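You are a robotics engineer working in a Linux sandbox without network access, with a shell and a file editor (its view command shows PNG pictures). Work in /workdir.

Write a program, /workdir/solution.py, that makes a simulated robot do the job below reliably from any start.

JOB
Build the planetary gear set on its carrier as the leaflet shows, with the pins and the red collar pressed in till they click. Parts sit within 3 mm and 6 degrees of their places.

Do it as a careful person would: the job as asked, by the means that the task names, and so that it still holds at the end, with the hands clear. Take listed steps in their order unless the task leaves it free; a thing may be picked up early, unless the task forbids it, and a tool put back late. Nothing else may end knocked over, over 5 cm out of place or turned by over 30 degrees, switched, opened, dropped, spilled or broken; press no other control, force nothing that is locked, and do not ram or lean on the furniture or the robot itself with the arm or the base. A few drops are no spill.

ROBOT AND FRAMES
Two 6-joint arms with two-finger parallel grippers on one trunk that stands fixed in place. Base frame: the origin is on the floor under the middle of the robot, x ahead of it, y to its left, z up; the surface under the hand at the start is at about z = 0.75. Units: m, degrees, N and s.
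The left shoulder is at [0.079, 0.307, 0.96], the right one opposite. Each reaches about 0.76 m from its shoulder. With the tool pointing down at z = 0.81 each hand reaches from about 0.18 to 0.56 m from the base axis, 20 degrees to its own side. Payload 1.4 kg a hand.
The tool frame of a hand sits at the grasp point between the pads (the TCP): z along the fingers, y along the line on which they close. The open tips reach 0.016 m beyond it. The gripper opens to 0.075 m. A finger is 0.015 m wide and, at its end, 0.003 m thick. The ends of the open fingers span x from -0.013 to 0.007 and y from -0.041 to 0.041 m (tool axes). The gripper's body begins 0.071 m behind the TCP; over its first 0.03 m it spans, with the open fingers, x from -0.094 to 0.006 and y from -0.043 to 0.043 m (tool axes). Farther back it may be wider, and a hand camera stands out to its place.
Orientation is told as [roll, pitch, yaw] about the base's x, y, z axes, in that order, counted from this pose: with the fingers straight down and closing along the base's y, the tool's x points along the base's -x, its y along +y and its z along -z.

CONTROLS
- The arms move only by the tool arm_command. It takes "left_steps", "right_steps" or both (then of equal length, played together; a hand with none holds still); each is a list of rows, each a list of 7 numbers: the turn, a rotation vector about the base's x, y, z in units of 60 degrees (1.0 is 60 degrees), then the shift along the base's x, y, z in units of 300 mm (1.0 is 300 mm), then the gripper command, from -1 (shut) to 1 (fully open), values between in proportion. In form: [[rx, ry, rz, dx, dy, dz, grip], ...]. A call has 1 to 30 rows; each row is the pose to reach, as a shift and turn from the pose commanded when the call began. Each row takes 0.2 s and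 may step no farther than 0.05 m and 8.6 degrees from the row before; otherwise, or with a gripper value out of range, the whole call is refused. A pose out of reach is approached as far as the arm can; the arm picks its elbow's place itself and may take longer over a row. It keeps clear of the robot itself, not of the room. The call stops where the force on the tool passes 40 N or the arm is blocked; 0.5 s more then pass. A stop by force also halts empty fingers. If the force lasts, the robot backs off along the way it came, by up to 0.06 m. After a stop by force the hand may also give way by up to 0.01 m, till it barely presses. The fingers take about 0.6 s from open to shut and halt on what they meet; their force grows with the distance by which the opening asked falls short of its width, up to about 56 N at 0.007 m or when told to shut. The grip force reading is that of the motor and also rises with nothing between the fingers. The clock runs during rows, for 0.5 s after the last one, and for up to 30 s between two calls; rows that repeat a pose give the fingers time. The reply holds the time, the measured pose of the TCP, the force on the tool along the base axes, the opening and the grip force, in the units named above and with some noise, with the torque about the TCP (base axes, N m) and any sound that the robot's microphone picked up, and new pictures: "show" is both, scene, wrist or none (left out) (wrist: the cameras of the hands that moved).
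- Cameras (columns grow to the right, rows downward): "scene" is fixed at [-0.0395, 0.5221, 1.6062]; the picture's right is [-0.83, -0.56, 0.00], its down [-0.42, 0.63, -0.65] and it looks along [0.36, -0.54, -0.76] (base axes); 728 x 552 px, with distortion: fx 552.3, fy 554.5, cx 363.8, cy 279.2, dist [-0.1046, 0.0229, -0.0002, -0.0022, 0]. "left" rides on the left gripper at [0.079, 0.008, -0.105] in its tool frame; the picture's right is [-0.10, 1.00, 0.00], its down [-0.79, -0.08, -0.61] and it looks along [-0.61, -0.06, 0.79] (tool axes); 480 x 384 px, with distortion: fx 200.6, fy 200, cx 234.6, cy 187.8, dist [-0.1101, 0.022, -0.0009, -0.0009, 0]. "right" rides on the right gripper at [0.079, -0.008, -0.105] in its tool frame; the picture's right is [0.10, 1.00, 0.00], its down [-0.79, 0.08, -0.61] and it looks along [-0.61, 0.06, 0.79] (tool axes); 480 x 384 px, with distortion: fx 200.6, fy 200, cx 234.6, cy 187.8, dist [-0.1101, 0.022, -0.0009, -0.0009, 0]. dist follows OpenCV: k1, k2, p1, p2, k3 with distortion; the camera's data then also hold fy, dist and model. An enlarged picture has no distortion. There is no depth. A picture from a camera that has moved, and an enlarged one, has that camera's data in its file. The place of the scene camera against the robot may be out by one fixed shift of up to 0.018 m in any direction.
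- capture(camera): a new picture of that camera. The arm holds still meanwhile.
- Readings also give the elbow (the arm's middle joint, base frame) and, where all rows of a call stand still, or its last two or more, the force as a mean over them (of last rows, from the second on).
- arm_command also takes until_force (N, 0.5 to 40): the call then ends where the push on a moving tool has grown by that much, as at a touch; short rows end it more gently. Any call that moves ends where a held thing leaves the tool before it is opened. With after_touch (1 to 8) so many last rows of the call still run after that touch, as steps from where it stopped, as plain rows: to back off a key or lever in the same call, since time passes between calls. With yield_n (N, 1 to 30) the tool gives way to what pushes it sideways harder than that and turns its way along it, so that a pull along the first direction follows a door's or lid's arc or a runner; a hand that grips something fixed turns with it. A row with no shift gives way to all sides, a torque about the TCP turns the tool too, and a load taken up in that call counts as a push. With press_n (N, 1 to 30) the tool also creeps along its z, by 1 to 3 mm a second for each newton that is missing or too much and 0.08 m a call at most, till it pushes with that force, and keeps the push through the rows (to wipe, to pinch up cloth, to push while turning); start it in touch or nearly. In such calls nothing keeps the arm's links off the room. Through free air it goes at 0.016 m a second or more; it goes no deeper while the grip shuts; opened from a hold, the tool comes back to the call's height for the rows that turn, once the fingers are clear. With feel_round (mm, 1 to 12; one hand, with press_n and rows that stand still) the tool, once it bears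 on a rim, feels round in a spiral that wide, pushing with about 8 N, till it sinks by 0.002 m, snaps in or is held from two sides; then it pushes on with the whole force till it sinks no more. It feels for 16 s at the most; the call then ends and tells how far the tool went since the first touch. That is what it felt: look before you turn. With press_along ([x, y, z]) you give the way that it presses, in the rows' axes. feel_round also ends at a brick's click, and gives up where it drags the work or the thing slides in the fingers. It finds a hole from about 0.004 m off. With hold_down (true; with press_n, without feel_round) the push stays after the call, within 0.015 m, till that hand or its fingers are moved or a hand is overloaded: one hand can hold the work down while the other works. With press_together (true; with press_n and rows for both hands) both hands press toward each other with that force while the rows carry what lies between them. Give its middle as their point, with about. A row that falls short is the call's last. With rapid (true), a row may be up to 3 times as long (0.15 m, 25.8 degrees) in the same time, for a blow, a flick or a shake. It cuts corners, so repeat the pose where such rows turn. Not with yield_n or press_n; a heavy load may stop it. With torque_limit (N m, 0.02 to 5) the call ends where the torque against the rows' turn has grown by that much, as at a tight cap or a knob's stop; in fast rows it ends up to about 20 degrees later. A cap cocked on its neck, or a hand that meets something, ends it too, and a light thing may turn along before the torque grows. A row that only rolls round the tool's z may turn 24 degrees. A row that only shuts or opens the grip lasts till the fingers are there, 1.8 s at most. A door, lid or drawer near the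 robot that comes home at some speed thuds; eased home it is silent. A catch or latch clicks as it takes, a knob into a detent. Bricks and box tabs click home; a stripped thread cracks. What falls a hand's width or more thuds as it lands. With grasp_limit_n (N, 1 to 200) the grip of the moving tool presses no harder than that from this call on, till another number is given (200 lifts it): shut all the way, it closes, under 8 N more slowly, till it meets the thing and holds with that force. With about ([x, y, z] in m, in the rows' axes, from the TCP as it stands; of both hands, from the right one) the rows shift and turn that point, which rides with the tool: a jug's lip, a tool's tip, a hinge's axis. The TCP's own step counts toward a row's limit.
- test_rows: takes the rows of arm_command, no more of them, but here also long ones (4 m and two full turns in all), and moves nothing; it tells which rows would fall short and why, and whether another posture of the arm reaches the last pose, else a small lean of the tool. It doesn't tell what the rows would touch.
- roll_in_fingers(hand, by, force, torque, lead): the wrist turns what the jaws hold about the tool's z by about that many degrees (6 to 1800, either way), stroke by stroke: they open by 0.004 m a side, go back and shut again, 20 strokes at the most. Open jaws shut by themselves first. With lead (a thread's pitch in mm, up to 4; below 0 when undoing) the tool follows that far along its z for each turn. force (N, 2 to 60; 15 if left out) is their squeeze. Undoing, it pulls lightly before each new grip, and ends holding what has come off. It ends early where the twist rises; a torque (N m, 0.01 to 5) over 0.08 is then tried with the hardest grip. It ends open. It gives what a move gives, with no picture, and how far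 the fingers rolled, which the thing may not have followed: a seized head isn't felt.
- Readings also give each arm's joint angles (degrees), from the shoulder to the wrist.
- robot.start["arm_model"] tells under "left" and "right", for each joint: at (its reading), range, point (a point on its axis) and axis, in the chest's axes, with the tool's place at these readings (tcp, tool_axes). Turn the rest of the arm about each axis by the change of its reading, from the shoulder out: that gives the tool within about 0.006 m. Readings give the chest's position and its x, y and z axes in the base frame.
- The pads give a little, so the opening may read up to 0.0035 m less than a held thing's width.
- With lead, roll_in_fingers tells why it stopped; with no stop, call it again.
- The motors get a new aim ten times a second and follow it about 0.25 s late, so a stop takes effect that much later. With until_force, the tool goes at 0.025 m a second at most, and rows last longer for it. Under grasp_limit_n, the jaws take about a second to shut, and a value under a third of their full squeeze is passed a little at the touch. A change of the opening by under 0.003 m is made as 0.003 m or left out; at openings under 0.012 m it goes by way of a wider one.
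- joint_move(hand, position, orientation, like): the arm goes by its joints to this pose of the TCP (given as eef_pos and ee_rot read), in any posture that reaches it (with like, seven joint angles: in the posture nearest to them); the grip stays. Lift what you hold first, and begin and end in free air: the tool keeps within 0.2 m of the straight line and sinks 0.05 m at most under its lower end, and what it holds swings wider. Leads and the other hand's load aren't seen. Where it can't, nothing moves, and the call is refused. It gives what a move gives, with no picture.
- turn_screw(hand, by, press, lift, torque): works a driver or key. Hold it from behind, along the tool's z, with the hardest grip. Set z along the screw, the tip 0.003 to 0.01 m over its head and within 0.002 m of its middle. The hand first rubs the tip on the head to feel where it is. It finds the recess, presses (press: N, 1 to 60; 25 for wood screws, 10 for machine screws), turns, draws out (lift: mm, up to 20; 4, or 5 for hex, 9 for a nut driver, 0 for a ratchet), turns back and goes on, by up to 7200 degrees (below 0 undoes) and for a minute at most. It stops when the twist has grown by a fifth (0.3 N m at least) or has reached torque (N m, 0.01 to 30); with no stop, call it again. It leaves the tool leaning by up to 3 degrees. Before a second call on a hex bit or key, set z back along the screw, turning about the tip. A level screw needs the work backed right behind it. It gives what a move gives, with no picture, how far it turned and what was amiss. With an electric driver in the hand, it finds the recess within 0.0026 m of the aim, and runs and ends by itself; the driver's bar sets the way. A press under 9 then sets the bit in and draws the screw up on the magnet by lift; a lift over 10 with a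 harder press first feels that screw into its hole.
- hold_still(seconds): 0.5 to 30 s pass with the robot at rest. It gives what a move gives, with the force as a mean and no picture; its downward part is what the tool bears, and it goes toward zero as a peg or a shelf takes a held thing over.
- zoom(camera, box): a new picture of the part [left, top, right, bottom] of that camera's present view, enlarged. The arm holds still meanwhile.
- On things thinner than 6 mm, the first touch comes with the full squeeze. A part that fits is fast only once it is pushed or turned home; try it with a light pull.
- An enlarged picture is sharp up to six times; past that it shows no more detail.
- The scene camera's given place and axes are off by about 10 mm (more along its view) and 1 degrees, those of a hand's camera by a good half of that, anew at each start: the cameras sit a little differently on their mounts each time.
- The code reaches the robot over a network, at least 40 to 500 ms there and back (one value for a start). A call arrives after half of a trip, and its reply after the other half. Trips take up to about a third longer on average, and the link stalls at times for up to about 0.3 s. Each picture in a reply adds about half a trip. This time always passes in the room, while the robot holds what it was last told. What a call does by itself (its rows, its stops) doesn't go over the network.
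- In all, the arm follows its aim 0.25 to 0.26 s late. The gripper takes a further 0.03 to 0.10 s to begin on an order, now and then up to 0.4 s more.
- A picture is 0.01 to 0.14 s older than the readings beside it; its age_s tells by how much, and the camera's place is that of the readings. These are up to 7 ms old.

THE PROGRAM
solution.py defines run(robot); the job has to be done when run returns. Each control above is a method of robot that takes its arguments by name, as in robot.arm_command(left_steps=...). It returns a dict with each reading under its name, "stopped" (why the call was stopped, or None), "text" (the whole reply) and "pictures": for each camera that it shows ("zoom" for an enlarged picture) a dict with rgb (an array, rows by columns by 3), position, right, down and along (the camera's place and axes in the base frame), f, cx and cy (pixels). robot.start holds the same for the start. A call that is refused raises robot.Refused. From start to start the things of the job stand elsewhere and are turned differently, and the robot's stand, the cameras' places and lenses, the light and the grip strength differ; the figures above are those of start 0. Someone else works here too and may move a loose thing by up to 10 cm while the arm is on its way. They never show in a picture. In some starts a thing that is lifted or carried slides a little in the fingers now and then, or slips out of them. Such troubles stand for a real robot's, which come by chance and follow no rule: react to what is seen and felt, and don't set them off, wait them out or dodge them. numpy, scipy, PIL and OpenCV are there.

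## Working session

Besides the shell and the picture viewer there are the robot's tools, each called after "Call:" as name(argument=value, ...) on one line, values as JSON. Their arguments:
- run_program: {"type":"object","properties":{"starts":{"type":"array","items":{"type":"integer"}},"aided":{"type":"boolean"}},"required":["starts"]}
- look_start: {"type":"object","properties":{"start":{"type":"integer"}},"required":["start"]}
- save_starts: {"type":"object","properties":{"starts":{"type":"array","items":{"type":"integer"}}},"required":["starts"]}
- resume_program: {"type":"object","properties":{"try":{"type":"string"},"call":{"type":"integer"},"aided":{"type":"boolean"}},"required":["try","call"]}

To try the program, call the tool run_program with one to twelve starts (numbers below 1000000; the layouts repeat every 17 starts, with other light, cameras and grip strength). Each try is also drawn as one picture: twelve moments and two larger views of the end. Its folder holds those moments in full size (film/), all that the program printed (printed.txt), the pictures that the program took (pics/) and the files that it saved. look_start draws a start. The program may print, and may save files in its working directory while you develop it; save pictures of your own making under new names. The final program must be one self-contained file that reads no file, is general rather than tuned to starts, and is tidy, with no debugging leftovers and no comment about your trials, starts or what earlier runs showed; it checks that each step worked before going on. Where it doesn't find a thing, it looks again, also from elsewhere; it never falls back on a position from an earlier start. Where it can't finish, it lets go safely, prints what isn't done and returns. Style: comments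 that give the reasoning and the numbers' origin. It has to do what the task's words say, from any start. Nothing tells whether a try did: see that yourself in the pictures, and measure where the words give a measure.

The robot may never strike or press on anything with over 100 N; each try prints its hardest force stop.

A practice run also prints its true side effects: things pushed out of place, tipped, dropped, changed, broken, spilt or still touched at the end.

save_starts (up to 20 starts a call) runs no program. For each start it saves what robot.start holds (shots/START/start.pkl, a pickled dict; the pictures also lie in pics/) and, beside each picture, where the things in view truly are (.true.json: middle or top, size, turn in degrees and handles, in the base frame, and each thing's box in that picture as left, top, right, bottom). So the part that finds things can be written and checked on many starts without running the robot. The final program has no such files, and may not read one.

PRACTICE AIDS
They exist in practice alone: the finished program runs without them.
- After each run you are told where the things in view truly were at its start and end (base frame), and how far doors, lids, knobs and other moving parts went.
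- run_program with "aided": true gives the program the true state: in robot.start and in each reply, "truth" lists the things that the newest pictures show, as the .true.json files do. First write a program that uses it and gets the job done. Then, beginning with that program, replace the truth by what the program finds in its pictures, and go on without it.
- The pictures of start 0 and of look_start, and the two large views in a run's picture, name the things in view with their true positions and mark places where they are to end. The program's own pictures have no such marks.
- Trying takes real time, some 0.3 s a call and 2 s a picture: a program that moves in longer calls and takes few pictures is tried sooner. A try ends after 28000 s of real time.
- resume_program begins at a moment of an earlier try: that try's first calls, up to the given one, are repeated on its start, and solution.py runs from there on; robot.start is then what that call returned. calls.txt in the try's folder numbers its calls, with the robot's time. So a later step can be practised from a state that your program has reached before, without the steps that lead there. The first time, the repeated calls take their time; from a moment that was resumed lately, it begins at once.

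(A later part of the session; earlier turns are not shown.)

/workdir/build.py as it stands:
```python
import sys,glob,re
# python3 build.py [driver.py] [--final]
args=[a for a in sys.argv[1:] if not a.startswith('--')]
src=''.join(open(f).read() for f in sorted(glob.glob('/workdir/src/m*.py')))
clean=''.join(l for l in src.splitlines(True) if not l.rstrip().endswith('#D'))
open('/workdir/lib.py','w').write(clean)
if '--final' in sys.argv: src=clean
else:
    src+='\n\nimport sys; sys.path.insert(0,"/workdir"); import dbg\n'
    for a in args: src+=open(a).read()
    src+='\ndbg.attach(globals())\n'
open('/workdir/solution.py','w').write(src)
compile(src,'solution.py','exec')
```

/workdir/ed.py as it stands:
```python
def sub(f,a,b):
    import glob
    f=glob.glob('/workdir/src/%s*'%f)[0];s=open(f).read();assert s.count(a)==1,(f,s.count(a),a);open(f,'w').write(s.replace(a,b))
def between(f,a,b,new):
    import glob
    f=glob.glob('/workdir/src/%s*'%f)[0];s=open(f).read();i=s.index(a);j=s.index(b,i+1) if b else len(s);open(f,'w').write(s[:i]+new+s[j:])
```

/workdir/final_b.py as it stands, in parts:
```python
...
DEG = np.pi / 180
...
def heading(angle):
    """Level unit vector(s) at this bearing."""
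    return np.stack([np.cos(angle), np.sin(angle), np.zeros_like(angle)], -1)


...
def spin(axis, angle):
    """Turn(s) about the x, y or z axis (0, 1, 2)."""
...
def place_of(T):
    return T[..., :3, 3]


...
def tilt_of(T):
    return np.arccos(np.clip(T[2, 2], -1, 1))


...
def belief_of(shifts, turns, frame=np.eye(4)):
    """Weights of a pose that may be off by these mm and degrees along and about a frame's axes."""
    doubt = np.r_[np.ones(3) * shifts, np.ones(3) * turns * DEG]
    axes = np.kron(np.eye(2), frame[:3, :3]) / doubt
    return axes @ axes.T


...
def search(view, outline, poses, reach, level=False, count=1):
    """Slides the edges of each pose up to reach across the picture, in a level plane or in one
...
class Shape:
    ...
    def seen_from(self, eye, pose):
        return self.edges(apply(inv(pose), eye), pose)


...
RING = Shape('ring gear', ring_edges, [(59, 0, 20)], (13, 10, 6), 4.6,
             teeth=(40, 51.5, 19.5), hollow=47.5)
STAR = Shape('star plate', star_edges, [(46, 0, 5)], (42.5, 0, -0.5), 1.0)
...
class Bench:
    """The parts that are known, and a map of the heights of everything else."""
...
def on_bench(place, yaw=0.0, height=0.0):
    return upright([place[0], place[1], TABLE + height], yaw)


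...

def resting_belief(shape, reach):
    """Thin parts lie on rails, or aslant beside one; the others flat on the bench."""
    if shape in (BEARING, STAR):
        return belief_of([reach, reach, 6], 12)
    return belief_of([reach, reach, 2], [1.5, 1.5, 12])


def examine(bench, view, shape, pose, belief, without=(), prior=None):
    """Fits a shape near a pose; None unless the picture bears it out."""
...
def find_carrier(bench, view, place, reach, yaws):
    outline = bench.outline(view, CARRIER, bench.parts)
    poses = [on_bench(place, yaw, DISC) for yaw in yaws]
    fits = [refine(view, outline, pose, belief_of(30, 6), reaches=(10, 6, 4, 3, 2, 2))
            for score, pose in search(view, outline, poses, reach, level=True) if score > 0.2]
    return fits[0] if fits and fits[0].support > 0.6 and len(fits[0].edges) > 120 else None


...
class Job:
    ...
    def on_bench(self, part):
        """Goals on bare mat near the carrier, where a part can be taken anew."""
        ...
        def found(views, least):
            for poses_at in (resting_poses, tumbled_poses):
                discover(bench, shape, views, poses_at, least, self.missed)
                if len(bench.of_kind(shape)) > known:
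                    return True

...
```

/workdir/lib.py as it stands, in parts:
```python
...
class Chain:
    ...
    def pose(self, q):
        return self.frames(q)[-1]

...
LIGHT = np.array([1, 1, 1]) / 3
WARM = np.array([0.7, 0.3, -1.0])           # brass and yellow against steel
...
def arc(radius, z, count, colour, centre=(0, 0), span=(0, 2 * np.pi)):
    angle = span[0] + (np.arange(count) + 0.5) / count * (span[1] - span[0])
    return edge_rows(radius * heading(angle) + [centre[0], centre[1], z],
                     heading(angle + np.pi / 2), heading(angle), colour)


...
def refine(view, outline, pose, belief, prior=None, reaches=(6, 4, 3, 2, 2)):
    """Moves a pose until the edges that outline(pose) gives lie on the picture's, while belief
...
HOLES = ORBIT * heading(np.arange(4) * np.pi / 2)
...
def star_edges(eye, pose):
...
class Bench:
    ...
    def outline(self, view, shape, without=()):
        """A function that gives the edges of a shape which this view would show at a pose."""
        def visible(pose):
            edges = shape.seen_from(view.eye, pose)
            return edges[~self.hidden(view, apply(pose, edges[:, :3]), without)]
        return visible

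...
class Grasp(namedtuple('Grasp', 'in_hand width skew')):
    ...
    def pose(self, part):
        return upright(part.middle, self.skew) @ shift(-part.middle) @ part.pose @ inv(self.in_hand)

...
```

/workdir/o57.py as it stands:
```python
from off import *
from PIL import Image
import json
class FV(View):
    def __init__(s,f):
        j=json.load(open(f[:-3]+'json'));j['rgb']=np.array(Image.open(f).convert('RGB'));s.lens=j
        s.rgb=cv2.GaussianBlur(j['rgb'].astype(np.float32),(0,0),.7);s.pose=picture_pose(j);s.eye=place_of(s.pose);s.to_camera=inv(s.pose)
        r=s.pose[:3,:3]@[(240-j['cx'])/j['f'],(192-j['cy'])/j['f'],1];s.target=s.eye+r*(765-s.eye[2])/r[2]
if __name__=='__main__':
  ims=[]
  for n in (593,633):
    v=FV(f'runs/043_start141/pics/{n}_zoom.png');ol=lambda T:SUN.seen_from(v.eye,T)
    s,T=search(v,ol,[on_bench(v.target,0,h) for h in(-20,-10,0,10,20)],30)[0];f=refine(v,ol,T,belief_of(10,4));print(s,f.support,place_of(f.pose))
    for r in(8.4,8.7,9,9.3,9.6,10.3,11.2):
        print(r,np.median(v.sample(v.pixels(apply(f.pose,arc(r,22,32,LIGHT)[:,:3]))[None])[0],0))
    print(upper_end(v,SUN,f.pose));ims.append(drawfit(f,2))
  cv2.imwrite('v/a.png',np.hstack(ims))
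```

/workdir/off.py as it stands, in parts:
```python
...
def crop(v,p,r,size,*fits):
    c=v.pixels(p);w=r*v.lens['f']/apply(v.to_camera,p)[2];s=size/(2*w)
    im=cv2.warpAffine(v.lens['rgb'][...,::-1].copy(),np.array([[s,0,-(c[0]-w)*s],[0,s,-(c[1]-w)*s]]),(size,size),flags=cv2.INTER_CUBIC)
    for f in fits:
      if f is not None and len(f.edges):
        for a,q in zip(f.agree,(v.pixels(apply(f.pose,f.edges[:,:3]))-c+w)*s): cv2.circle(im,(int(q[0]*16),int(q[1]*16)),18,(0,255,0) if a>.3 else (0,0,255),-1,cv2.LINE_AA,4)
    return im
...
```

Call:
run_program(starts=[175,172,174,176,178,180,181,182,184,186])

```text
start 175: the program ran to its end; ended at 1699 s after 954 calls; force stops 0; side effects: none; picture: runs/046_start175/film.png
truly, at the start (base frame, m): needle thrust bearing middle [0.415, 0.005, 0.764], turned -87.0 degrees; centre gear middle [0.412, -0.209, 0.761], turned -42.0 degrees; planet pinion middle [0.572, 0.335, 0.76], turned -104.0 degrees; planet pinion middle [0.561, 0.23, 0.76], turned -80.0 degrees; planet pinion middle [0.502, 0.289, 0.76], turned 112.0 degrees; planet pinion middle [0.38, 0.264, 0.76], turned 17.0 degrees; ring gear middle [0.555, -0.201, 0.76], turned -145.0 degrees; star plate middle [0.405, 0.106, 0.764], turned -45.0 degrees; pinion pin middle [0.767, 0.297, 0.756], turned 158.0 degrees; pinion pin middle [0.555, 0.462, 0.756], turned -51.0 degrees; pinion pin middle [0.47, 0.367, 0.756], turned 133.0 degrees; pinion pin middle [0.354, 0.351, 0.756], turned -177.0 degrees; lock collar middle [0.485, -0.068, 0.756], turned 123.0 degrees; planet carrier middle [0.56, 0.07, 0.786], turned -90.0 degrees; bore plug middle [0.41, 0.504, 0.76], turned -90.0 degrees; bore plug middle [0.41, 0.556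, 0.76], turned -90.0 degrees
truly, at the end (base frame, m): needle thrust bearing middle [0.559, 0.07, 0.784], turned -56.0 degrees; centre gear middle [0.56, 0.07, 0.797], turned -17.0 degrees; planet pinion middle [0.594, 0.07, 0.792], turned -129.0 degrees; planet pinion middle [0.525, 0.07, 0.792], turned -66.0 degrees; planet pinion middle [0.56, 0.105, 0.792], turned 55.0 degrees; planet pinion middle [0.56, 0.035, 0.792], turned -40.0 degrees; ring gear middle [0.559, 0.069, 0.792], turned -137.0 degrees; star plate middle [0.56, 0.07, 0.804], turned -90.0 degrees; pinion pin middle [0.56, 0.035, 0.792], turned 28.0 degrees; pinion pin middle [0.525, 0.07, 0.792], turned -91.0 degrees; pinion pin middle [0.595, 0.07, 0.792], turned -19.0 degrees; pinion pin middle [0.56, 0.105, 0.792], turned 103.0 degrees; lock collar middle [0.56, 0.07, 0.814], turned 129.0 degrees; bore plug middle [0.41, 0.504, 0.76], turned -90.0 degrees; bore plug middle [0.41, 0.556, 0.76], turned -90.0 degrees; bore plug middle [0.41, 0.608, 0.76], turned -90.0 degrees
The gear set is built.

start 172: the program ran to its end; ended at 1683 s after 945 calls; force stops 0; side effects: none; picture: runs/046_start172/film.png
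truly, at the start (base frame, m): needle thrust bearing middle [0.305, -0.138, 0.764], turned -90.0 degrees; centre gear middle [0.273, -0.297, 0.761], turned 166.0 degrees; planet pinion middle [0.261, 0.188, 0.76], turned -135.0 degrees; planet pinion middle [0.442, 0.167, 0.76], turned -75.0 degrees; planet pinion middle [0.526, 0.183, 0.76], turned -105.0 degrees; planet pinion middle [0.514, 0.064, 0.76], turned -178.0 degrees; ring gear middle [0.443, -0.306, 0.76], turned -23.0 degrees; star plate middle [0.305, -0.044, 0.764], turned -45.0 degrees; pinion pin middle [0.403, 0.028, 0.756], turned -136.0 degrees; pinion pin middle [0.394, -0.136, 0.756], turned 13.0 degrees; pinion pin middle [0.396, 0.077, 0.756], turned -47.0 degrees; pinion pin middle [0.466, 0.062, 0.756], turned 90.0 degrees; lock collar middle [0.298, -0.401, 0.756], turned -169.0 degrees; bore plug middle [0.31, 0.354, 0.76], turned -90.0 degrees; bore plug middle [0.31, 0.406, 0.76], turned -90.0 degrees; bore plug middle [0.31, 0.458, 0.76], turned -90.0 degrees
truly, at the end (base frame, m): needle thrust bearing middle [0.46, -0.08, 0.784], turned -137.0 degrees; centre gear middle [0.46, -0.08, 0.797], turned -136.0 degrees; planet pinion middle [0.495, -0.08, 0.792], turned 91.0 degrees; planet pinion middle [0.46, -0.045, 0.792], turned -147.0 degrees; planet pinion middle [0.425, -0.08, 0.792], turned -91.0 degrees; planet pinion middle [0.46, -0.115, 0.792], turned -121.0 degrees; ring gear middle [0.459, -0.08, 0.792], turned 9.0 degrees; star plate middle [0.46, -0.08, 0.804], turned 0.0 degrees; pinion pin middle [0.495, -0.08, 0.792], turned 24.0 degrees; pinion pin middle [0.46, -0.115, 0.792], turned -41.0 degrees; pinion pin middle [0.46, -0.045, 0.792], turned -33.0 degrees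; pinion pin middle [0.425, -0.08, 0.792], turned 75.0 degrees; lock collar middle [0.46, -0.08, 0.814], turned -146.0 degrees; bore plug middle [0.31, 0.406, 0.76], turned -90.0 degrees; bore plug middle [0.31, 0.458, 0.76], turned -90.0 degrees; bore plug middle [0.31, 0.354, 0.76], turned -90.0 degrees
The gear set is built.

start 174: the program ran to its end; ended at 1880 s after 1038 calls; force stops 0; side effects: none; picture: runs/046_start174/film.png
truly, at the start (base frame, m): needle thrust bearing middle [0.345, 0.012, 0.764], turned -89.0 degrees; centre gear middle [0.348, -0.1, 0.761], turned 60.0 degrees; planet pinion middle [0.667, 0.331, 0.76], turned 4.0 degrees; planet pinion middle [0.497, 0.392, 0.76], turned -19.0 degrees; planet pinion middle [0.515, 0.179, 0.76], turned -156.0 degrees; planet pinion middle [0.506, 0.242, 0.76], turned 31.0 degrees; ring gear middle [0.482, -0.155, 0.76], turned 2.0 degrees; star plate middle [0.355, 0.106, 0.764], turned -45.0 degrees; pinion pin middle [0.546, 0.327, 0.756], turned -6.0 degrees; pinion pin middle [0.441, 0.196, 0.756], turned 169.0 degrees; pinion pin middle [0.315, 0.24, 0.756], turned 144.0 degrees; pinion pin middle [0.503, 0.45, 0.756], turned 104.0 degrees; lock collar middle [0.37, -0.207, 0.756], turned -96.0 degrees; bore plug middle [0.36, 0.504, 0.76], turned -90.0 degrees; bore plug middle [0.36, 0.556, 0.76], turned -90.0 degrees; bore plug middle [0.36, 0.608, 0.76], turned -90.0 degrees
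truly, at the end (base frame, m): needle thrust bearing middle [0.51, 0.07, 0.784], turned -43.0 degrees; centre gear middle [0.51, 0.07, 0.797], turned 89.0 degrees; planet pinion middle [0.511, 0.035, 0.792], turned -85.0 degrees; planet pinion middle [0.475, 0.069, 0.792], turned -27.0 degrees; planet pinion middle [0.545, 0.071, 0.792], turned -146.0 degrees; planet pinion middle [0.509, 0.105, 0.792], turned -58.0 degrees; ring gear middle [0.511, 0.07, 0.792], turned -7.0 degrees; star plate middle [0.51, 0.07, 0.804], turned -88.0 degrees; pinion pin middle [0.509, 0.105, 0.792], turned 84.0 degrees; pinion pin middle [0.475, 0.069, 0.792], turned 45.0 degrees; pinion pin middle [0.545, 0.071, 0.792], turned 114.0 degrees; pinion pin middle [0.511, 0.035, 0.792], turned -55.0 degrees; lock collar middle [0.51, 0.07, 0.814], turned -56.0 degrees; bore plug middle [0.36, 0.504, 0.76], turned -90.0 degrees; bore plug middle [0.36, 0.556, 0.76], turned -90.0 degrees; bore plug middle [0.36, 0.608, 0.76], turned -90.0 degrees
The gear set is built.

start 176: the program ran to its end; ended at 1964 s after 1041 calls; force stops 0; side effects: none; picture: runs/046_start176/film.png
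truly, at the start (base frame, m): needle thrust bearing middle [0.345, -0.041, 0.764], turned -85.0 degrees; centre gear middle [0.32, -0.289, 0.761], turned -180.0 degrees; planet pinion middle [0.324, 0.39, 0.76], turned 81.0 degrees; planet pinion middle [0.48, 0.175, 0.76], turned 30.0 degrees; planet pinion middle [0.301, 0.293, 0.76], turned -120.0 degrees; planet pinion middle [0.478, 0.329, 0.76], turned -138.0 degrees; ring gear middle [0.458, -0.213, 0.76], turned -76.0 degrees; star plate middle [0.355, 0.056, 0.764], turned -45.0 degrees; pinion pin middle [0.637, 0.305, 0.756], turned 80.0 degrees; pinion pin middle [0.586, 0.337, 0.756], turned 52.0 degrees; pinion pin middle [0.541, 0.195, 0.756], turned -37.0 degrees; pinion pin middle [0.554, -0.094, 0.756], turned 75.0 degrees; lock collar middle [0.317, -0.154, 0.756], turned -90.0 degrees; bore plug middle [0.36, 0.454, 0.76], turned -90.0 degrees; bore plug middle [0.36, 0.506, 0.76], turned -90.0 degrees; bore plug middle [0.36, 0.558, 0.76], turned -90.0 degrees
truly, at the end (base frame, m): needle thrust bearing middle [0.51, 0.02, 0.784], turned -40.0 degrees; centre gear middle [0.51, 0.02, 0.797], turned -90.0 degrees; planet pinion middle [0.545, 0.019, 0.792], turned 57.0 degrees; planet pinion middle [0.475, 0.02, 0.792], turned 28.0 degrees; planet pinion middle [0.51, -0.016, 0.792], turned -95.0 degrees; planet pinion middle [0.51, 0.055, 0.792], turned 121.0 degrees; ring gear middle [0.509, 0.019, 0.792], turned -64.0 degrees; star plate middle [0.51, 0.02, 0.804], turned -90.0 degrees; pinion pin middle [0.51, 0.055, 0.792], turned 47.0 degrees; pinion pin middle [0.545, 0.019, 0.792], turned 89.0 degrees; pinion pin middle [0.475, 0.02, 0.792], turned 52.0 degrees; pinion pin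 middle [0.51, -0.016, 0.793], turned -15.0 degrees; lock collar middle [0.51, 0.02, 0.814], turned -47.0 degrees; bore plug middle [0.36, 0.454, 0.76], turned -90.0 degrees; bore plug middle [0.36, 0.506, 0.76], turned -90.0 degrees; bore plug middle [0.36, 0.558, 0.76], turned -90.0 degrees
The gear set is built.

start 178: the program ran to its end; ended at 1889 s after 1036 calls; force stops 0; side effects: none; picture: runs/046_start178/film.png
truly, at the start (base frame, m): needle thrust bearing middle [0.355, -0.088, 0.764], turned -90.0 degrees; centre gear middle [0.324, -0.208, 0.761], turned 134.0 degrees; planet pinion middle [0.526, -0.162, 0.76], turned 96.0 degrees; planet pinion middle [0.564, 0.301, 0.76], turned 146.0 degrees; planet pinion middle [0.484, 0.182, 0.76], turned 86.0 degrees; planet pinion middle [0.49, 0.259, 0.76], turned 127.0 degrees; ring gear middle [0.488, -0.28, 0.76], turned -148.0 degrees; star plate middle [0.355, 0.006, 0.764], turned -45.0 degrees; pinion pin middle [0.598, 0.114, 0.756], turned -122.0 degrees; pinion pin middle [0.407, 0.133, 0.756], turned -94.0 degrees; pinion pin middle [0.449, -0.144, 0.756], turned -1.0 degrees; pinion pin middle [0.609, -0.08, 0.756], turned 112.0 degrees; lock collar middle [0.307, -0.348, 0.756], turned 174.0 degrees; bore plug middle [0.36, 0.456, 0.76], turned -90.0 degrees; bore plug middle [0.36, 0.404, 0.76], turned -90.0 degrees; bore plug middle [0.36, 0.508, 0.76], turned -90.0 degrees
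truly, at the end (base frame, m): needle thrust bearing middle [0.51, -0.03, 0.784], turned -59.0 degrees; centre gear middle [0.511, -0.03, 0.797], turned 159.0 degrees; planet pinion middle [0.475, -0.03, 0.792], turned 84.0 degrees; planet pinion middle [0.545, -0.03, 0.792], turned 147.0 degrees; planet pinion middle [0.511, 0.005, 0.792], turned -2.0 degrees; planet pinion middle [0.51, -0.065, 0.792], turned 26.0 degrees; ring gear middle [0.51, -0.03, 0.792], turned -127.0 degrees; star plate middle [0.51, -0.03, 0.804], turned 0.0 degrees; pinion pin middle [0.51, 0.005, 0.792], turned 173.0 degrees; pinion pin middle [0.545, -0.03, 0.792], turned 161.0 degrees; pinion pin middle [0.475, -0.03, 0.792], turned -21.0 degrees; pinion pin middle [0.51, -0.065, 0.792], turned -147.0 degrees; lock collar middle [0.51, -0.03, 0.814], turned -119.0 degrees; bore plug middle [0.36, 0.404, 0.76], turned -90.0 degrees; bore plug middle [0.36, 0.456, 0.76], turned -90.0 degrees; bore plug middle [0.36, 0.508, 0.76], turned -90.0 degrees
The gear set is built.

start 180: the program ran to its end; ended at 2097 s after 1012 calls; force stops 0; side effects: none; picture: runs/046_start180/film.png
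truly, at the start (base frame, m): needle thrust bearing middle [0.305, -0.088, 0.764], turned -90.0 degrees; centre gear middle [0.262, -0.231, 0.761], turned 138.0 degrees; planet pinion middle [0.526, 0.227, 0.76], turned 90.0 degrees; planet pinion middle [0.432, 0.199, 0.76], turned -92.0 degrees; planet pinion middle [0.451, -0.172, 0.76], turned -66.0 degrees; planet pinion middle [0.492, 0.308, 0.76], turned -169.0 degrees; ring gear middle [0.371, -0.284, 0.76], turned -93.0 degrees; star plate middle [0.305, 0.006, 0.764], turned -45.0 degrees; pinion pin middle [0.436, 0.333, 0.756], turned -138.0 degrees; pinion pin middle [0.25, 0.117, 0.756], turned 10.0 degrees; pinion pin middle [0.369, 0.188, 0.756], turned 77.0 degrees; pinion pin middle [0.271, 0.201, 0.756], turned -172.0 degrees; lock collar middle [0.278, -0.151, 0.756], turned 125.0 degrees; bore plug middle [0.31, 0.456, 0.76], turned -90.0 degrees; bore plug middle [0.31, 0.404, 0.76], turned -90.0 degrees; bore plug middle [0.31, 0.508, 0.76], turned -90.0 degrees
truly, at the end (base frame, m): needle thrust bearing middle [0.46, -0.03, 0.784], turned -61.0 degrees; centre gear middle [0.46, -0.03, 0.797], turned 66.0 degrees; planet pinion middle [0.495, -0.03, 0.792], turned 91.0 degrees; planet pinion middle [0.46, -0.065, 0.792], turned -179.0 degrees; planet pinion middle [0.425, -0.03, 0.792], turned -88.0 degrees; planet pinion middle [0.46, 0.005, 0.792], turned 93.0 degrees; ring gear middle [0.46, -0.031, 0.792], turned -81.0 degrees; star plate middle [0.46, -0.031, 0.804], turned 0.0 degrees; pinion pin middle [0.425, -0.03, 0.792], turned 55.0 degrees; pinion pin middle [0.46, 0.005, 0.792], turned -24.0 degrees; pinion pin middle [0.495, -0.03, 0.792], turned 92.0 degrees; pinion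 pin middle [0.46, -0.065, 0.792], turned -14.0 degrees; lock collar middle [0.46, -0.03, 0.814], turned 162.0 degrees; bore plug middle [0.31, 0.404, 0.76], turned -90.0 degrees; bore plug middle [0.31, 0.456, 0.76], turned -90.0 degrees; bore plug middle [0.31, 0.508, 0.76], turned -90.0 degrees
The gear set is built.

start 181: the program ran to its end; ended at 2031 s after 922 calls; force stops 0; side effects: none; picture: runs/046_start181/film.png
truly, at the start (base frame, m): needle thrust bearing middle [0.305, -0.088, 0.764], turned -90.0 degrees; centre gear middle [0.49, -0.207, 0.761], turned -8.0 degrees; planet pinion middle [0.386, 0.259, 0.76], turned 162.0 degrees; planet pinion middle [0.609, 0.287, 0.76], turned -110.0 degrees; planet pinion middle [0.351, 0.327, 0.76], turned 72.0 degrees; planet pinion middle [0.249, 0.168, 0.76], turned -99.0 degrees; ring gear middle [0.455, -0.33, 0.76], turned -43.0 degrees; star plate middle [0.305, 0.006, 0.764], turned -45.0 degrees; pinion pin middle [0.449, 0.089, 0.756], turned 58.0 degrees; pinion pin middle [0.535, 0.078, 0.756], turned 169.0 degrees; pinion pin middle [0.442, 0.158, 0.756], turned 116.0 degrees; pinion pin middle [0.554, -0.08, 0.756], turned -60.0 degrees; lock collar middle [0.309, -0.32, 0.756], turned 63.0 degrees; bore plug middle [0.31, 0.404, 0.76], turned -90.0 degrees; bore plug middle [0.31, 0.456, 0.76], turned -90.0 degrees; bore plug middle [0.31, 0.508, 0.76], turned -90.0 degrees
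truly, at the end (base frame, m): needle thrust bearing middle [0.46, -0.03, 0.784], turned -61.0 degrees; centre gear middle [0.46, -0.03, 0.797], turned 44.0 degrees; planet pinion middle [0.425, -0.03, 0.792], turned 149.0 degrees; planet pinion middle [0.46, 0.004, 0.792], turned 152.0 degrees; planet pinion middle [0.495, -0.031, 0.792], turned 30.0 degrees; planet pinion middle [0.46, -0.065, 0.792], turned -122.0 degrees; ring gear middle [0.459, -0.031, 0.792], turned -36.0 degrees; star plate middle [0.46, -0.031, 0.804], turned -91.0 degrees; pinion pin middle [0.495, -0.031, 0.792], turned 151.0 degrees; pinion pin middle [0.425, -0.03, 0.792], turned 79.0 degrees; pinion pin middle [0.46, 0.005, 0.792], turned 95.0 degrees; pinion pin middle [0.459, -0.066, 0.792], turned 16.0 degrees; lock collar middle [0.46, -0.03, 0.814], turned 137.0 degrees; bore plug middle [0.31, 0.456, 0.76], turned -90.0 degrees; bore plug middle [0.31, 0.404, 0.76], turned -90.0 degrees; bore plug middle [0.31, 0.508, 0.76], turned -90.0 degrees
The gear set is built.

start 182: the program ran to its end; ended at 3858 s after 1518 calls; force stops 0; side effects: none; picture: runs/046_start182/film.png
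truly, at the start (base frame, m): needle thrust bearing middle [0.355, -0.038, 0.764], turned -90.0 degrees; centre gear middle [0.322, -0.188, 0.761], turned 62.0 degrees; planet pinion middle [0.296, 0.208, 0.76], turned 137.0 degrees; planet pinion middle [0.506, 0.221, 0.76], turned 164.0 degrees; planet pinion middle [0.733, 0.185, 0.76], turned -52.0 degrees; planet pinion middle [0.304, 0.386, 0.76], turned 177.0 degrees; ring gear middle [0.441, -0.217, 0.76], turned -93.0 degrees; star plate middle [0.355, 0.056, 0.764], turned -45.0 degrees; pinion pin middle [0.441, 0.32, 0.756], turned -48.0 degrees; pinion pin middle [0.4, 0.39, 0.756], turned 57.0 degrees; pinion pin middle [0.314, 0.15, 0.756], turned 111.0 degrees; pinion pin middle [0.319, 0.339, 0.756], turned -155.0 degrees; lock collar middle [0.554, -0.122, 0.756], turned -135.0 degrees; planet carrier middle [0.51, 0.02, 0.786], turned -90.0 degrees; bore plug middle [0.36, 0.454, 0.76], turned -90.0 degrees; bore plug middle [0.36, 0.506, 0.76], turned -90.0 degrees
truly, at the end (base frame, m): needle thrust bearing middle [0.51, 0.02, 0.784], turned -45.0 degrees; centre gear middle [0.51, 0.02, 0.797], turned 89.0 degrees; planet pinion middle [0.545, 0.02, 0.792], turned -179.0 degrees; planet pinion middle [0.474, 0.02, 0.792], turned -179.0 degrees; planet pinion middle [0.51, -0.015, 0.792], turned -120.0 degrees; planet pinion middle [0.51, 0.055, 0.792], turned 33.0 degrees; ring gear middle [0.509, 0.02, 0.792], turned -90.0 degrees; star plate middle [0.437, 0.027, 0.782], turned -72.0 degrees; pinion pin middle [0.51, 0.055, 0.792], turned 19.0 degrees; pinion pin middle [0.545, 0.02, 0.792], turned 105.0 degrees; pinion pin middle [0.475, 0.02, 0.792], turned 78.0 degrees; pinion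 pin middle [0.51, -0.015, 0.792], turned 36.0 degrees; lock collar middle [0.554, -0.122, 0.756], turned -135.0 degrees; bore plug middle [0.36, 0.454, 0.76], turned -90.0 degrees; bore plug middle [0.36, 0.506, 0.76], turned -90.0 degrees; bore plug middle [0.36, 0.558, 0.76], turned -90.0 degrees
Stopped: a star plate cannot be found
Not in place: star plate (1), collar (1)

start 184: the program ran to its end; ended at 1888 s after 1073 calls; force stops 0; side effects: none; picture: runs/046_start184/film.png
truly, at the start (base frame, m): needle thrust bearing middle [0.242, -0.089, 0.763], turned -89.0 degrees; centre gear middle [0.29, -0.175, 0.761], turned 52.0 degrees; planet pinion middle [0.456, 0.259, 0.76], turned -123.0 degrees; planet pinion middle [0.35, 0.212, 0.76], turned 153.0 degrees; planet pinion middle [0.385, 0.098, 0.76], turned -3.0 degrees; planet pinion middle [0.198, 0.141, 0.76], turned 6.0 degrees; ring gear middle [0.322, -0.326, 0.76], turned 123.0 degrees; star plate middle [0.255, 0.006, 0.764], turned -45.0 degrees; pinion pin middle [0.255, 0.101, 0.76], turned 90.0 degrees; pinion pin middle [0.498, 0.192, 0.756], turned -74.0 degrees; pinion pin middle [0.463, 0.129, 0.756], turned 79.0 degrees; pinion pin middle [0.255, 0.299, 0.756], turned -133.0 degrees; lock collar middle [0.408, -0.193, 0.756], turned -116.0 degrees; planet carrier middle [0.41, -0.03, 0.786], turned -90.0 degrees; bore plug middle [0.26, 0.404, 0.76], turned -90.0 degrees; leaflet middle [0.639, -0.042, 0.883], turned -87.0 degrees
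truly, at the end (base frame, m): needle thrust bearing middle [0.41, -0.03, 0.784], turned 89.0 degrees; centre gear middle [0.41, -0.03, 0.797], turned 90.0 degrees; planet pinion middle [0.375, -0.03, 0.792], turned -121.0 degrees; planet pinion middle [0.445, -0.03, 0.792], turned 90.0 degrees; planet pinion middle [0.41, 0.005, 0.792], turned -58.0 degrees; planet pinion middle [0.41, -0.065, 0.792], turned -62.0 degrees; ring gear middle [0.41, -0.03, 0.792], turned 162.0 degrees; star plate middle [0.41, -0.03, 0.804], turned -90.0 degrees; pinion pin middle [0.41, 0.005, 0.792], turned -5.0 degrees; pinion pin middle [0.375, -0.03, 0.792], turned 79.0 degrees; pinion pin middle [0.41, -0.065, 0.792], turned 23.0 degrees; lock collar middle [0.41, -0.03, 0.814], turned -103.0 degrees; bore plug middle [0.26, 0.404, 0.76], turned -90.0 degrees; bore plug middle [0.26, 0.456, 0.76], turned -90.0 degrees; retaining bar middle [0.335, 0.485, 0.764], turned -90.0 degrees; bore plug middle [0.26, 0.508, 0.76], turned -90.0 degrees
The gear set is built.

start 186: the program ran to its end; ended at 2033 s after 1019 calls; force stops 0; side effects: none; picture: runs/046_start186/film.png
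truly, at the start (base frame, m): needle thrust bearing middle [0.315, -0.151, 0.761], turned -89.0 degrees; centre gear middle [0.259, -0.322, 0.761], turned 3.0 degrees; planet pinion middle [0.388, -0.209, 0.76], turned 119.0 degrees; planet pinion middle [0.566, 0.262, 0.76], turned 137.0 degrees; planet pinion middle [0.495, 0.102, 0.76], turned 46.0 degrees; planet pinion middle [0.361, 0.293, 0.76], turned 111.0 degrees; ring gear middle [0.402, -0.366, 0.76], turned 147.0 degrees; star plate middle [0.305, -0.044, 0.764], turned -45.0 degrees; pinion pin middle [0.412, 0.078, 0.756], turned -65.0 degrees; pinion pin middle [0.395, 0.156, 0.756], turned 170.0 degrees; pinion pin middle [0.669, 0.055, 0.756], turned -2.0 degrees; pinion pin middle [0.552, 0.147, 0.756], turned 104.0 degrees; lock collar middle [0.244, -0.39, 0.756], turned 139.0 degrees; bore plug middle [0.31, 0.406, 0.76], turned -90.0 degrees; bore plug middle [0.31, 0.458, 0.76], turned -90.0 degrees; bore plug middle [0.31, 0.354, 0.76], turned -90.0 degrees
truly, at the end (base frame, m): centre gear middle [0.46, -0.08, 0.797], turned 64.0 degrees; planet pinion middle [0.425, -0.08, 0.792], turned 93.0 degrees; planet pinion middle [0.46, -0.045, 0.792], turned 65.0 degrees; planet pinion middle [0.46, -0.114, 0.792], turned 93.0 degrees; planet pinion middle [0.495, -0.08, 0.792], turned 125.0 degrees; ring gear middle [0.46, -0.08, 0.792], turned -170.0 degrees; star plate middle [0.46, -0.08, 0.804], turned -90.0 degrees; pinion pin middle [0.46, -0.115, 0.792], turned 0.0 degrees; pinion pin middle [0.495, -0.08, 0.792], turned -82.0 degrees; pinion pin middle [0.46, -0.045, 0.792], turned 84.0 degrees; pinion pin middle [0.425, -0.08, 0.792], turned 82.0 degrees; lock collar middle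 [0.46, -0.08, 0.814], turned 150.0 degrees; bore plug middle [0.31, 0.406, 0.76], turned -90.0 degrees; bore plug middle [0.31, 0.458, 0.76], turned -90.0 degrees; bore plug middle [0.31, 0.354, 0.76], turned -90.0 degrees; bore plug middle [0.31, 0.51, 0.76], turned -90.0 degrees
The gear set is built.
```

```bash
cd /workdir; grep -v -E "s (arm_command|zoom|test_rows|joint_move)$" runs/046_start182/calls.txt | head; cat > fm.py <<'EOF'
import sys,glob,json
from PIL import Image, ImageDraw
run,a,b,step=sys.argv[1],int(sys.argv[2]),int(sys.argv[3]),int(sys.argv[4])
fs=sorted(glob.glob(f'runs/{run}/pics/*_zoom.png'),key=lambda f:int(f.split('/')[-1].split('_')[0]))
print(len(fs),fs[-1])
fs=[f for f in fs if a<=int(f.split('/')[-1].split('_')[0])<=b][::step][:24]
W,H=250,200
M=Image.new('RGB',(W*6,H*((len(fs)+5)//6)))
for i,f in enumerate(fs):
    im=Image.open(f).convert('RGB').resize((W,H));d=ImageDraw.Draw(im)
    d.text((4,4),f.split('/')[-1][:-9],fill='yellow');M.paste(im,(i%6*W,i//6*H))
M.save('v/a.png')
EOF
rm -f v/a.png; python3 fm.py 046_start182 900 1100 2
```

```text
437 runs/046_start182/pics/1594_zoom.png
```

View /workdir/v/a.png

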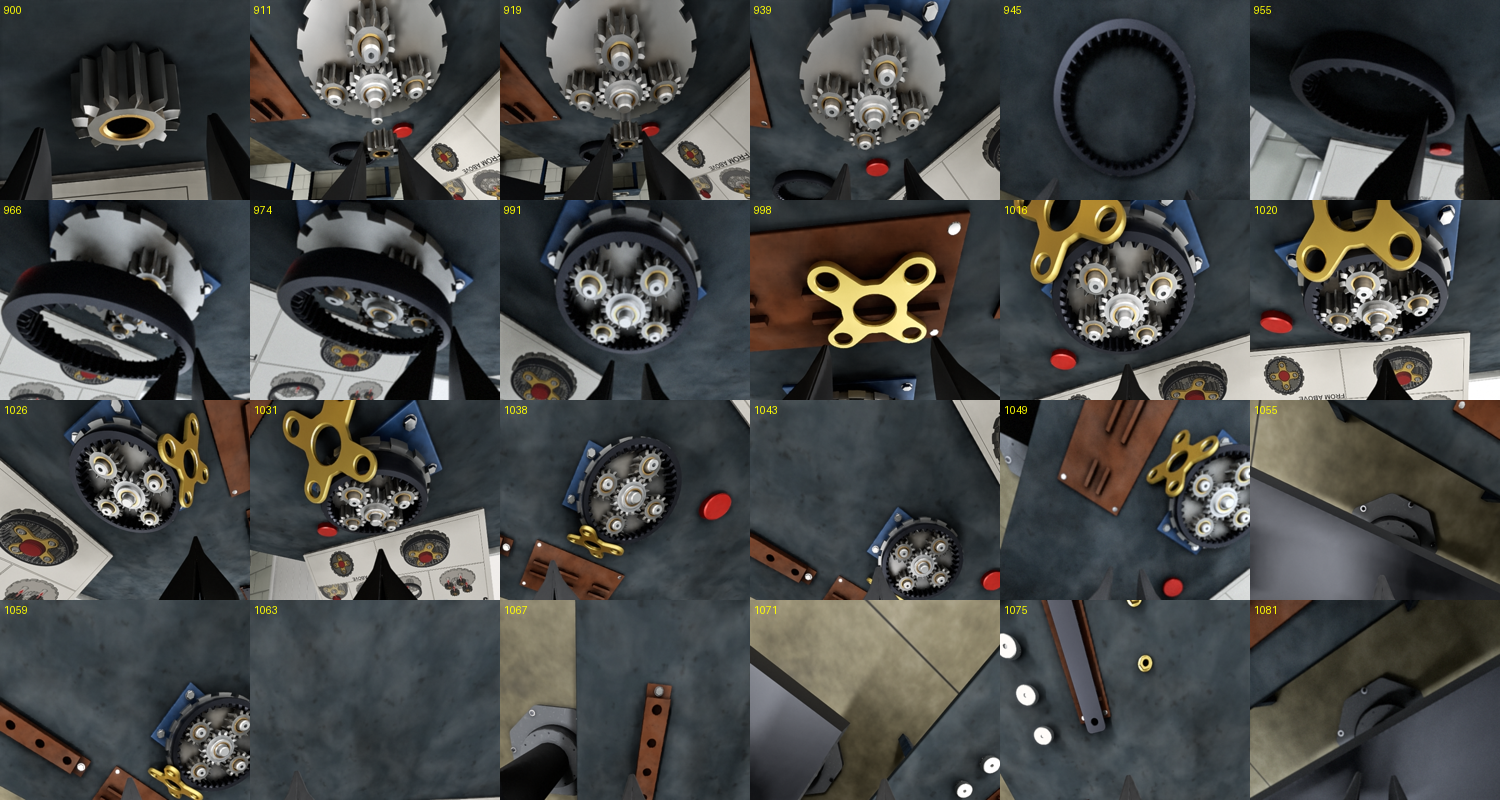

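```bash
cd /workdir
sed -n '/^def drop(hand/,/^def troubled/p' dbg.py | cut -c1-230; grep -n "dbg.drop" -B2 -A1 src/m9_job.py | cut -c1-120; cat > e46.py <<'EOF'
from ed import *
sub('m7','''def resting_belief(shape, reach):''','''def leaning_poses(shape, centre, bearing):
    """How the ring or the star plate may lean on the carrier, with its foot on the bench."""
    radius, tilts = (58, range(16, 45, 7)) if shape is RING else (41, range(25, 70, 10))
    return [on_bench(centre + 78 * heading(bearing), bearing, radius * np.sin(tilt * DEG))
            @ spin(1, tilt * DEG) @ spin(2, yaw * DEG)
            for tilt in tilts for yaw in range(0, 1 if shape is RING else 90, 10)]


def resting_belief(shape, reach):''')
EOF
python3 e46.py; python3 build.py; cat > o61.py <<'EOF'
from o57 import *
import time
FV.behind_fingers=lambda s,p,margin=1:np.zeros(len(p),bool)
ims=[]
for f in sorted(glob.glob('runs/046_start182/pics/10[123]?_zoom.png'))[1:]:
    v=FV(f);b=Bench()
    c=find_carrier(b,v,np.array([510,20,0.]),70,np.arange(-10,11,4)*DEG)
    C=place_of(c.pose) if c else np.array([510,20,782.]);t=time.time();found=[]
    for br in np.arange(24)*15*DEG:
        found+=search(v,lambda T:STAR.seen_from(v.eye,T),leaning_poses(STAR,C,br),30,level=True,count=1)
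    found.sort(key=lambda x:-x[0])
    fits=[examine(b,v,STAR,T,belief_of(5,15)) for s,T in found];ok=sorted(filter(None,fits),key=lambda f:-f.share)
    print(f[-13:-9],bool(c),np.array([s for s,_ in found[:3]]),[(round(f.share,2),place_of(f.pose).round().tolist(),round(tilt_of(f.pose)/DEG)) for f in ok[:2]],'%.1f s'%(time.time()-t))
EOF
python3 o61.py 2>&1 | sed 's/np.float64//g'
```

```text
def drop(hand,step):
    sp=spec()
    if not sp or not sp[1]: return
    k=step.shape.name.split()[0];n=DROPS.get(k,0)
    if isinstance(sp[1].get(k,0),str) or n>=sp[1].get(k,0): return
    DROPS[k]=n+1;TR[k]=0;rng=np.random.default_rng([sp[0],n,len(k)]);a=rng.uniform(0,6.28);r=rng.uniform(0,28)
    T=hand.tool();T[:3,3]+=[r*np.cos(a),r*np.sin(a),rng.uniform(0,8)];hand.go(T);log('DROP',k,r)
    hand.grip(hand.gap+rng.uniform(3,8));hand.held_gap=99;held,hand.held=hand.held,None;hand.rise(20);hand.held=held;hand.grip(0)
def troubled(step):
167-                self.on_carrier(step), self.bench.crowding(part), entry + 21)
168-            dbg.log('INSERT', part.shape.name, seat[:3, 3])  #D
169:            dbg.drop(hand, step)  #D
170-            aside = shift(inward * heading(yaw_of(hand.tool())))
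1018 False [0.34 0.34 0.28] [] 32.1 s
1020 False [0.35 0.32 0.23] [((0.39), [440.0, 33.0, 779.0], 56), ((0.37), [440.0, 32.0, 779.0], 55)] 50.1 s
1023 False [0.32 0.3  0.27] [] 20.3 s
1026 False [0.36 0.35 0.33] [] 27.9 s
1029 False [0.28 0.27 0.25] [] 46.6 s
1031 False [0.35 0.35 0.28] [((0.59), [441.0, 31.0, 779.0], 55)] 55.0 s
1034 False [0.34 0.31 0.31] [] 13.3 s
1038 False [0.3  0.3  0.27] [] 19.0 s
```

```bash
cd /workdir; cat > e47.py <<'EOF'
from ed import *
between('m4','def star_edges(eye, pose):','def collar_edges','''def star_edges(eye, pose):
    colour = LIGHT if pose[2, 2] > 0.93 else WARM       # where it leans, it gets little light
    parts = [arc(13.6, 5, 32, -colour)]
    for k, hole in enumerate(HOLES):
        angle = k * np.pi / 2
        parts += [arc(6.6, 5, 16, -colour, hole),
                  arc(11, 5, 14, colour, hole, (angle - np.pi / 2, angle + np.pi / 2))]
    return np.vstack(parts)


''')
EOF
python3 e47.py; python3 build.py; cat > o61.py <<'EOF'
from o57 import *
import time
FV.behind_fingers=lambda s,p,margin=1:np.zeros(len(p),bool)
ims=[]
for f in sorted(glob.glob('runs/046_start182/pics/10[123]?_zoom.png'))[2:]:
    v=FV(f);b=Bench()
    C=np.array([510,20,782.]);t=time.time();found=[]
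    for br in np.arange(10,15)*15*DEG:
        found+=search(v,lambda T:STAR.seen_from(v.eye,T),leaning_poses(STAR,C,br),30,level=True,count=1)
    found.sort(key=lambda x:-x[0])
    fits=[refine(v,b.outline(v,STAR),T,belief_of(8,15),None,(12,9,6,4,3,2,2)) for s,T in found];ok=sorted(fits,key=lambda f:-f.agree.sum())
    print(f[-13:-9],np.array([s for s,_ in found[:3]]),[(round(f.agree.sum()/152,2),round(f.support,2),place_of(f.pose).round().tolist(),round(tilt_of(f.pose)/DEG)) for f in ok[:2]],'%.1f s'%(time.time()-t))
    ims.append(crop(v,place_of(ok[0].pose),60,220,ok[0]))
cv2.imwrite('v/a.png',np.hstack(ims))
EOF
rm -f v/a.png; python3 o61.py 2>&1 | sed 's/np.float64//g'
```

```text
1020 [0.38 0.36 0.2 ] [((0.38), (0.75), [440.0, 33.0, 780.0], 59), ((0.36), (0.72), [440.0, 33.0, 780.0], 59)] 8.3 s
1023 [0.26 0.22 0.22] [((0.21), (0.21), [451.0, 38.0, 776.0], 34), ((0.2), (0.2), [450.0, 34.0, 772.0], 41)] 4.3 s
1026 [0.37 0.37 0.26] [((0.71), (0.71), [435.0, 30.0, 781.0], 59), ((0.56), (0.56), [436.0, 29.0, 782.0], 55)] 4.9 s
1029 [0.21 0.21 0.18] [((0.2), (0.2), [449.0, -7.0, 772.0], 25), ((0.18), (0.18), [434.0, 36.0, 784.0], 58)] 10.5 s
1031 [0.38 0.37 0.28] [((0.51), (0.63), [440.0, 32.0, 781.0], 59), ((0.5), (0.62), [440.0, 32.0, 781.0], 59)] 9.5 s
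1034 [0.3  0.29 0.27] [((0.33), (0.33), [439.0, 26.0, 792.0], 64), ((0.26), (0.26), [450.0, 24.0, 770.0], 45)] 4.5 s
1038 [0.26 0.25 0.24] [((0.34), (0.34), [444.0, 31.0, 788.0], 66), ((0.23), (0.23), [457.0, 12.0, 765.0], 35)] 5.2 s
```

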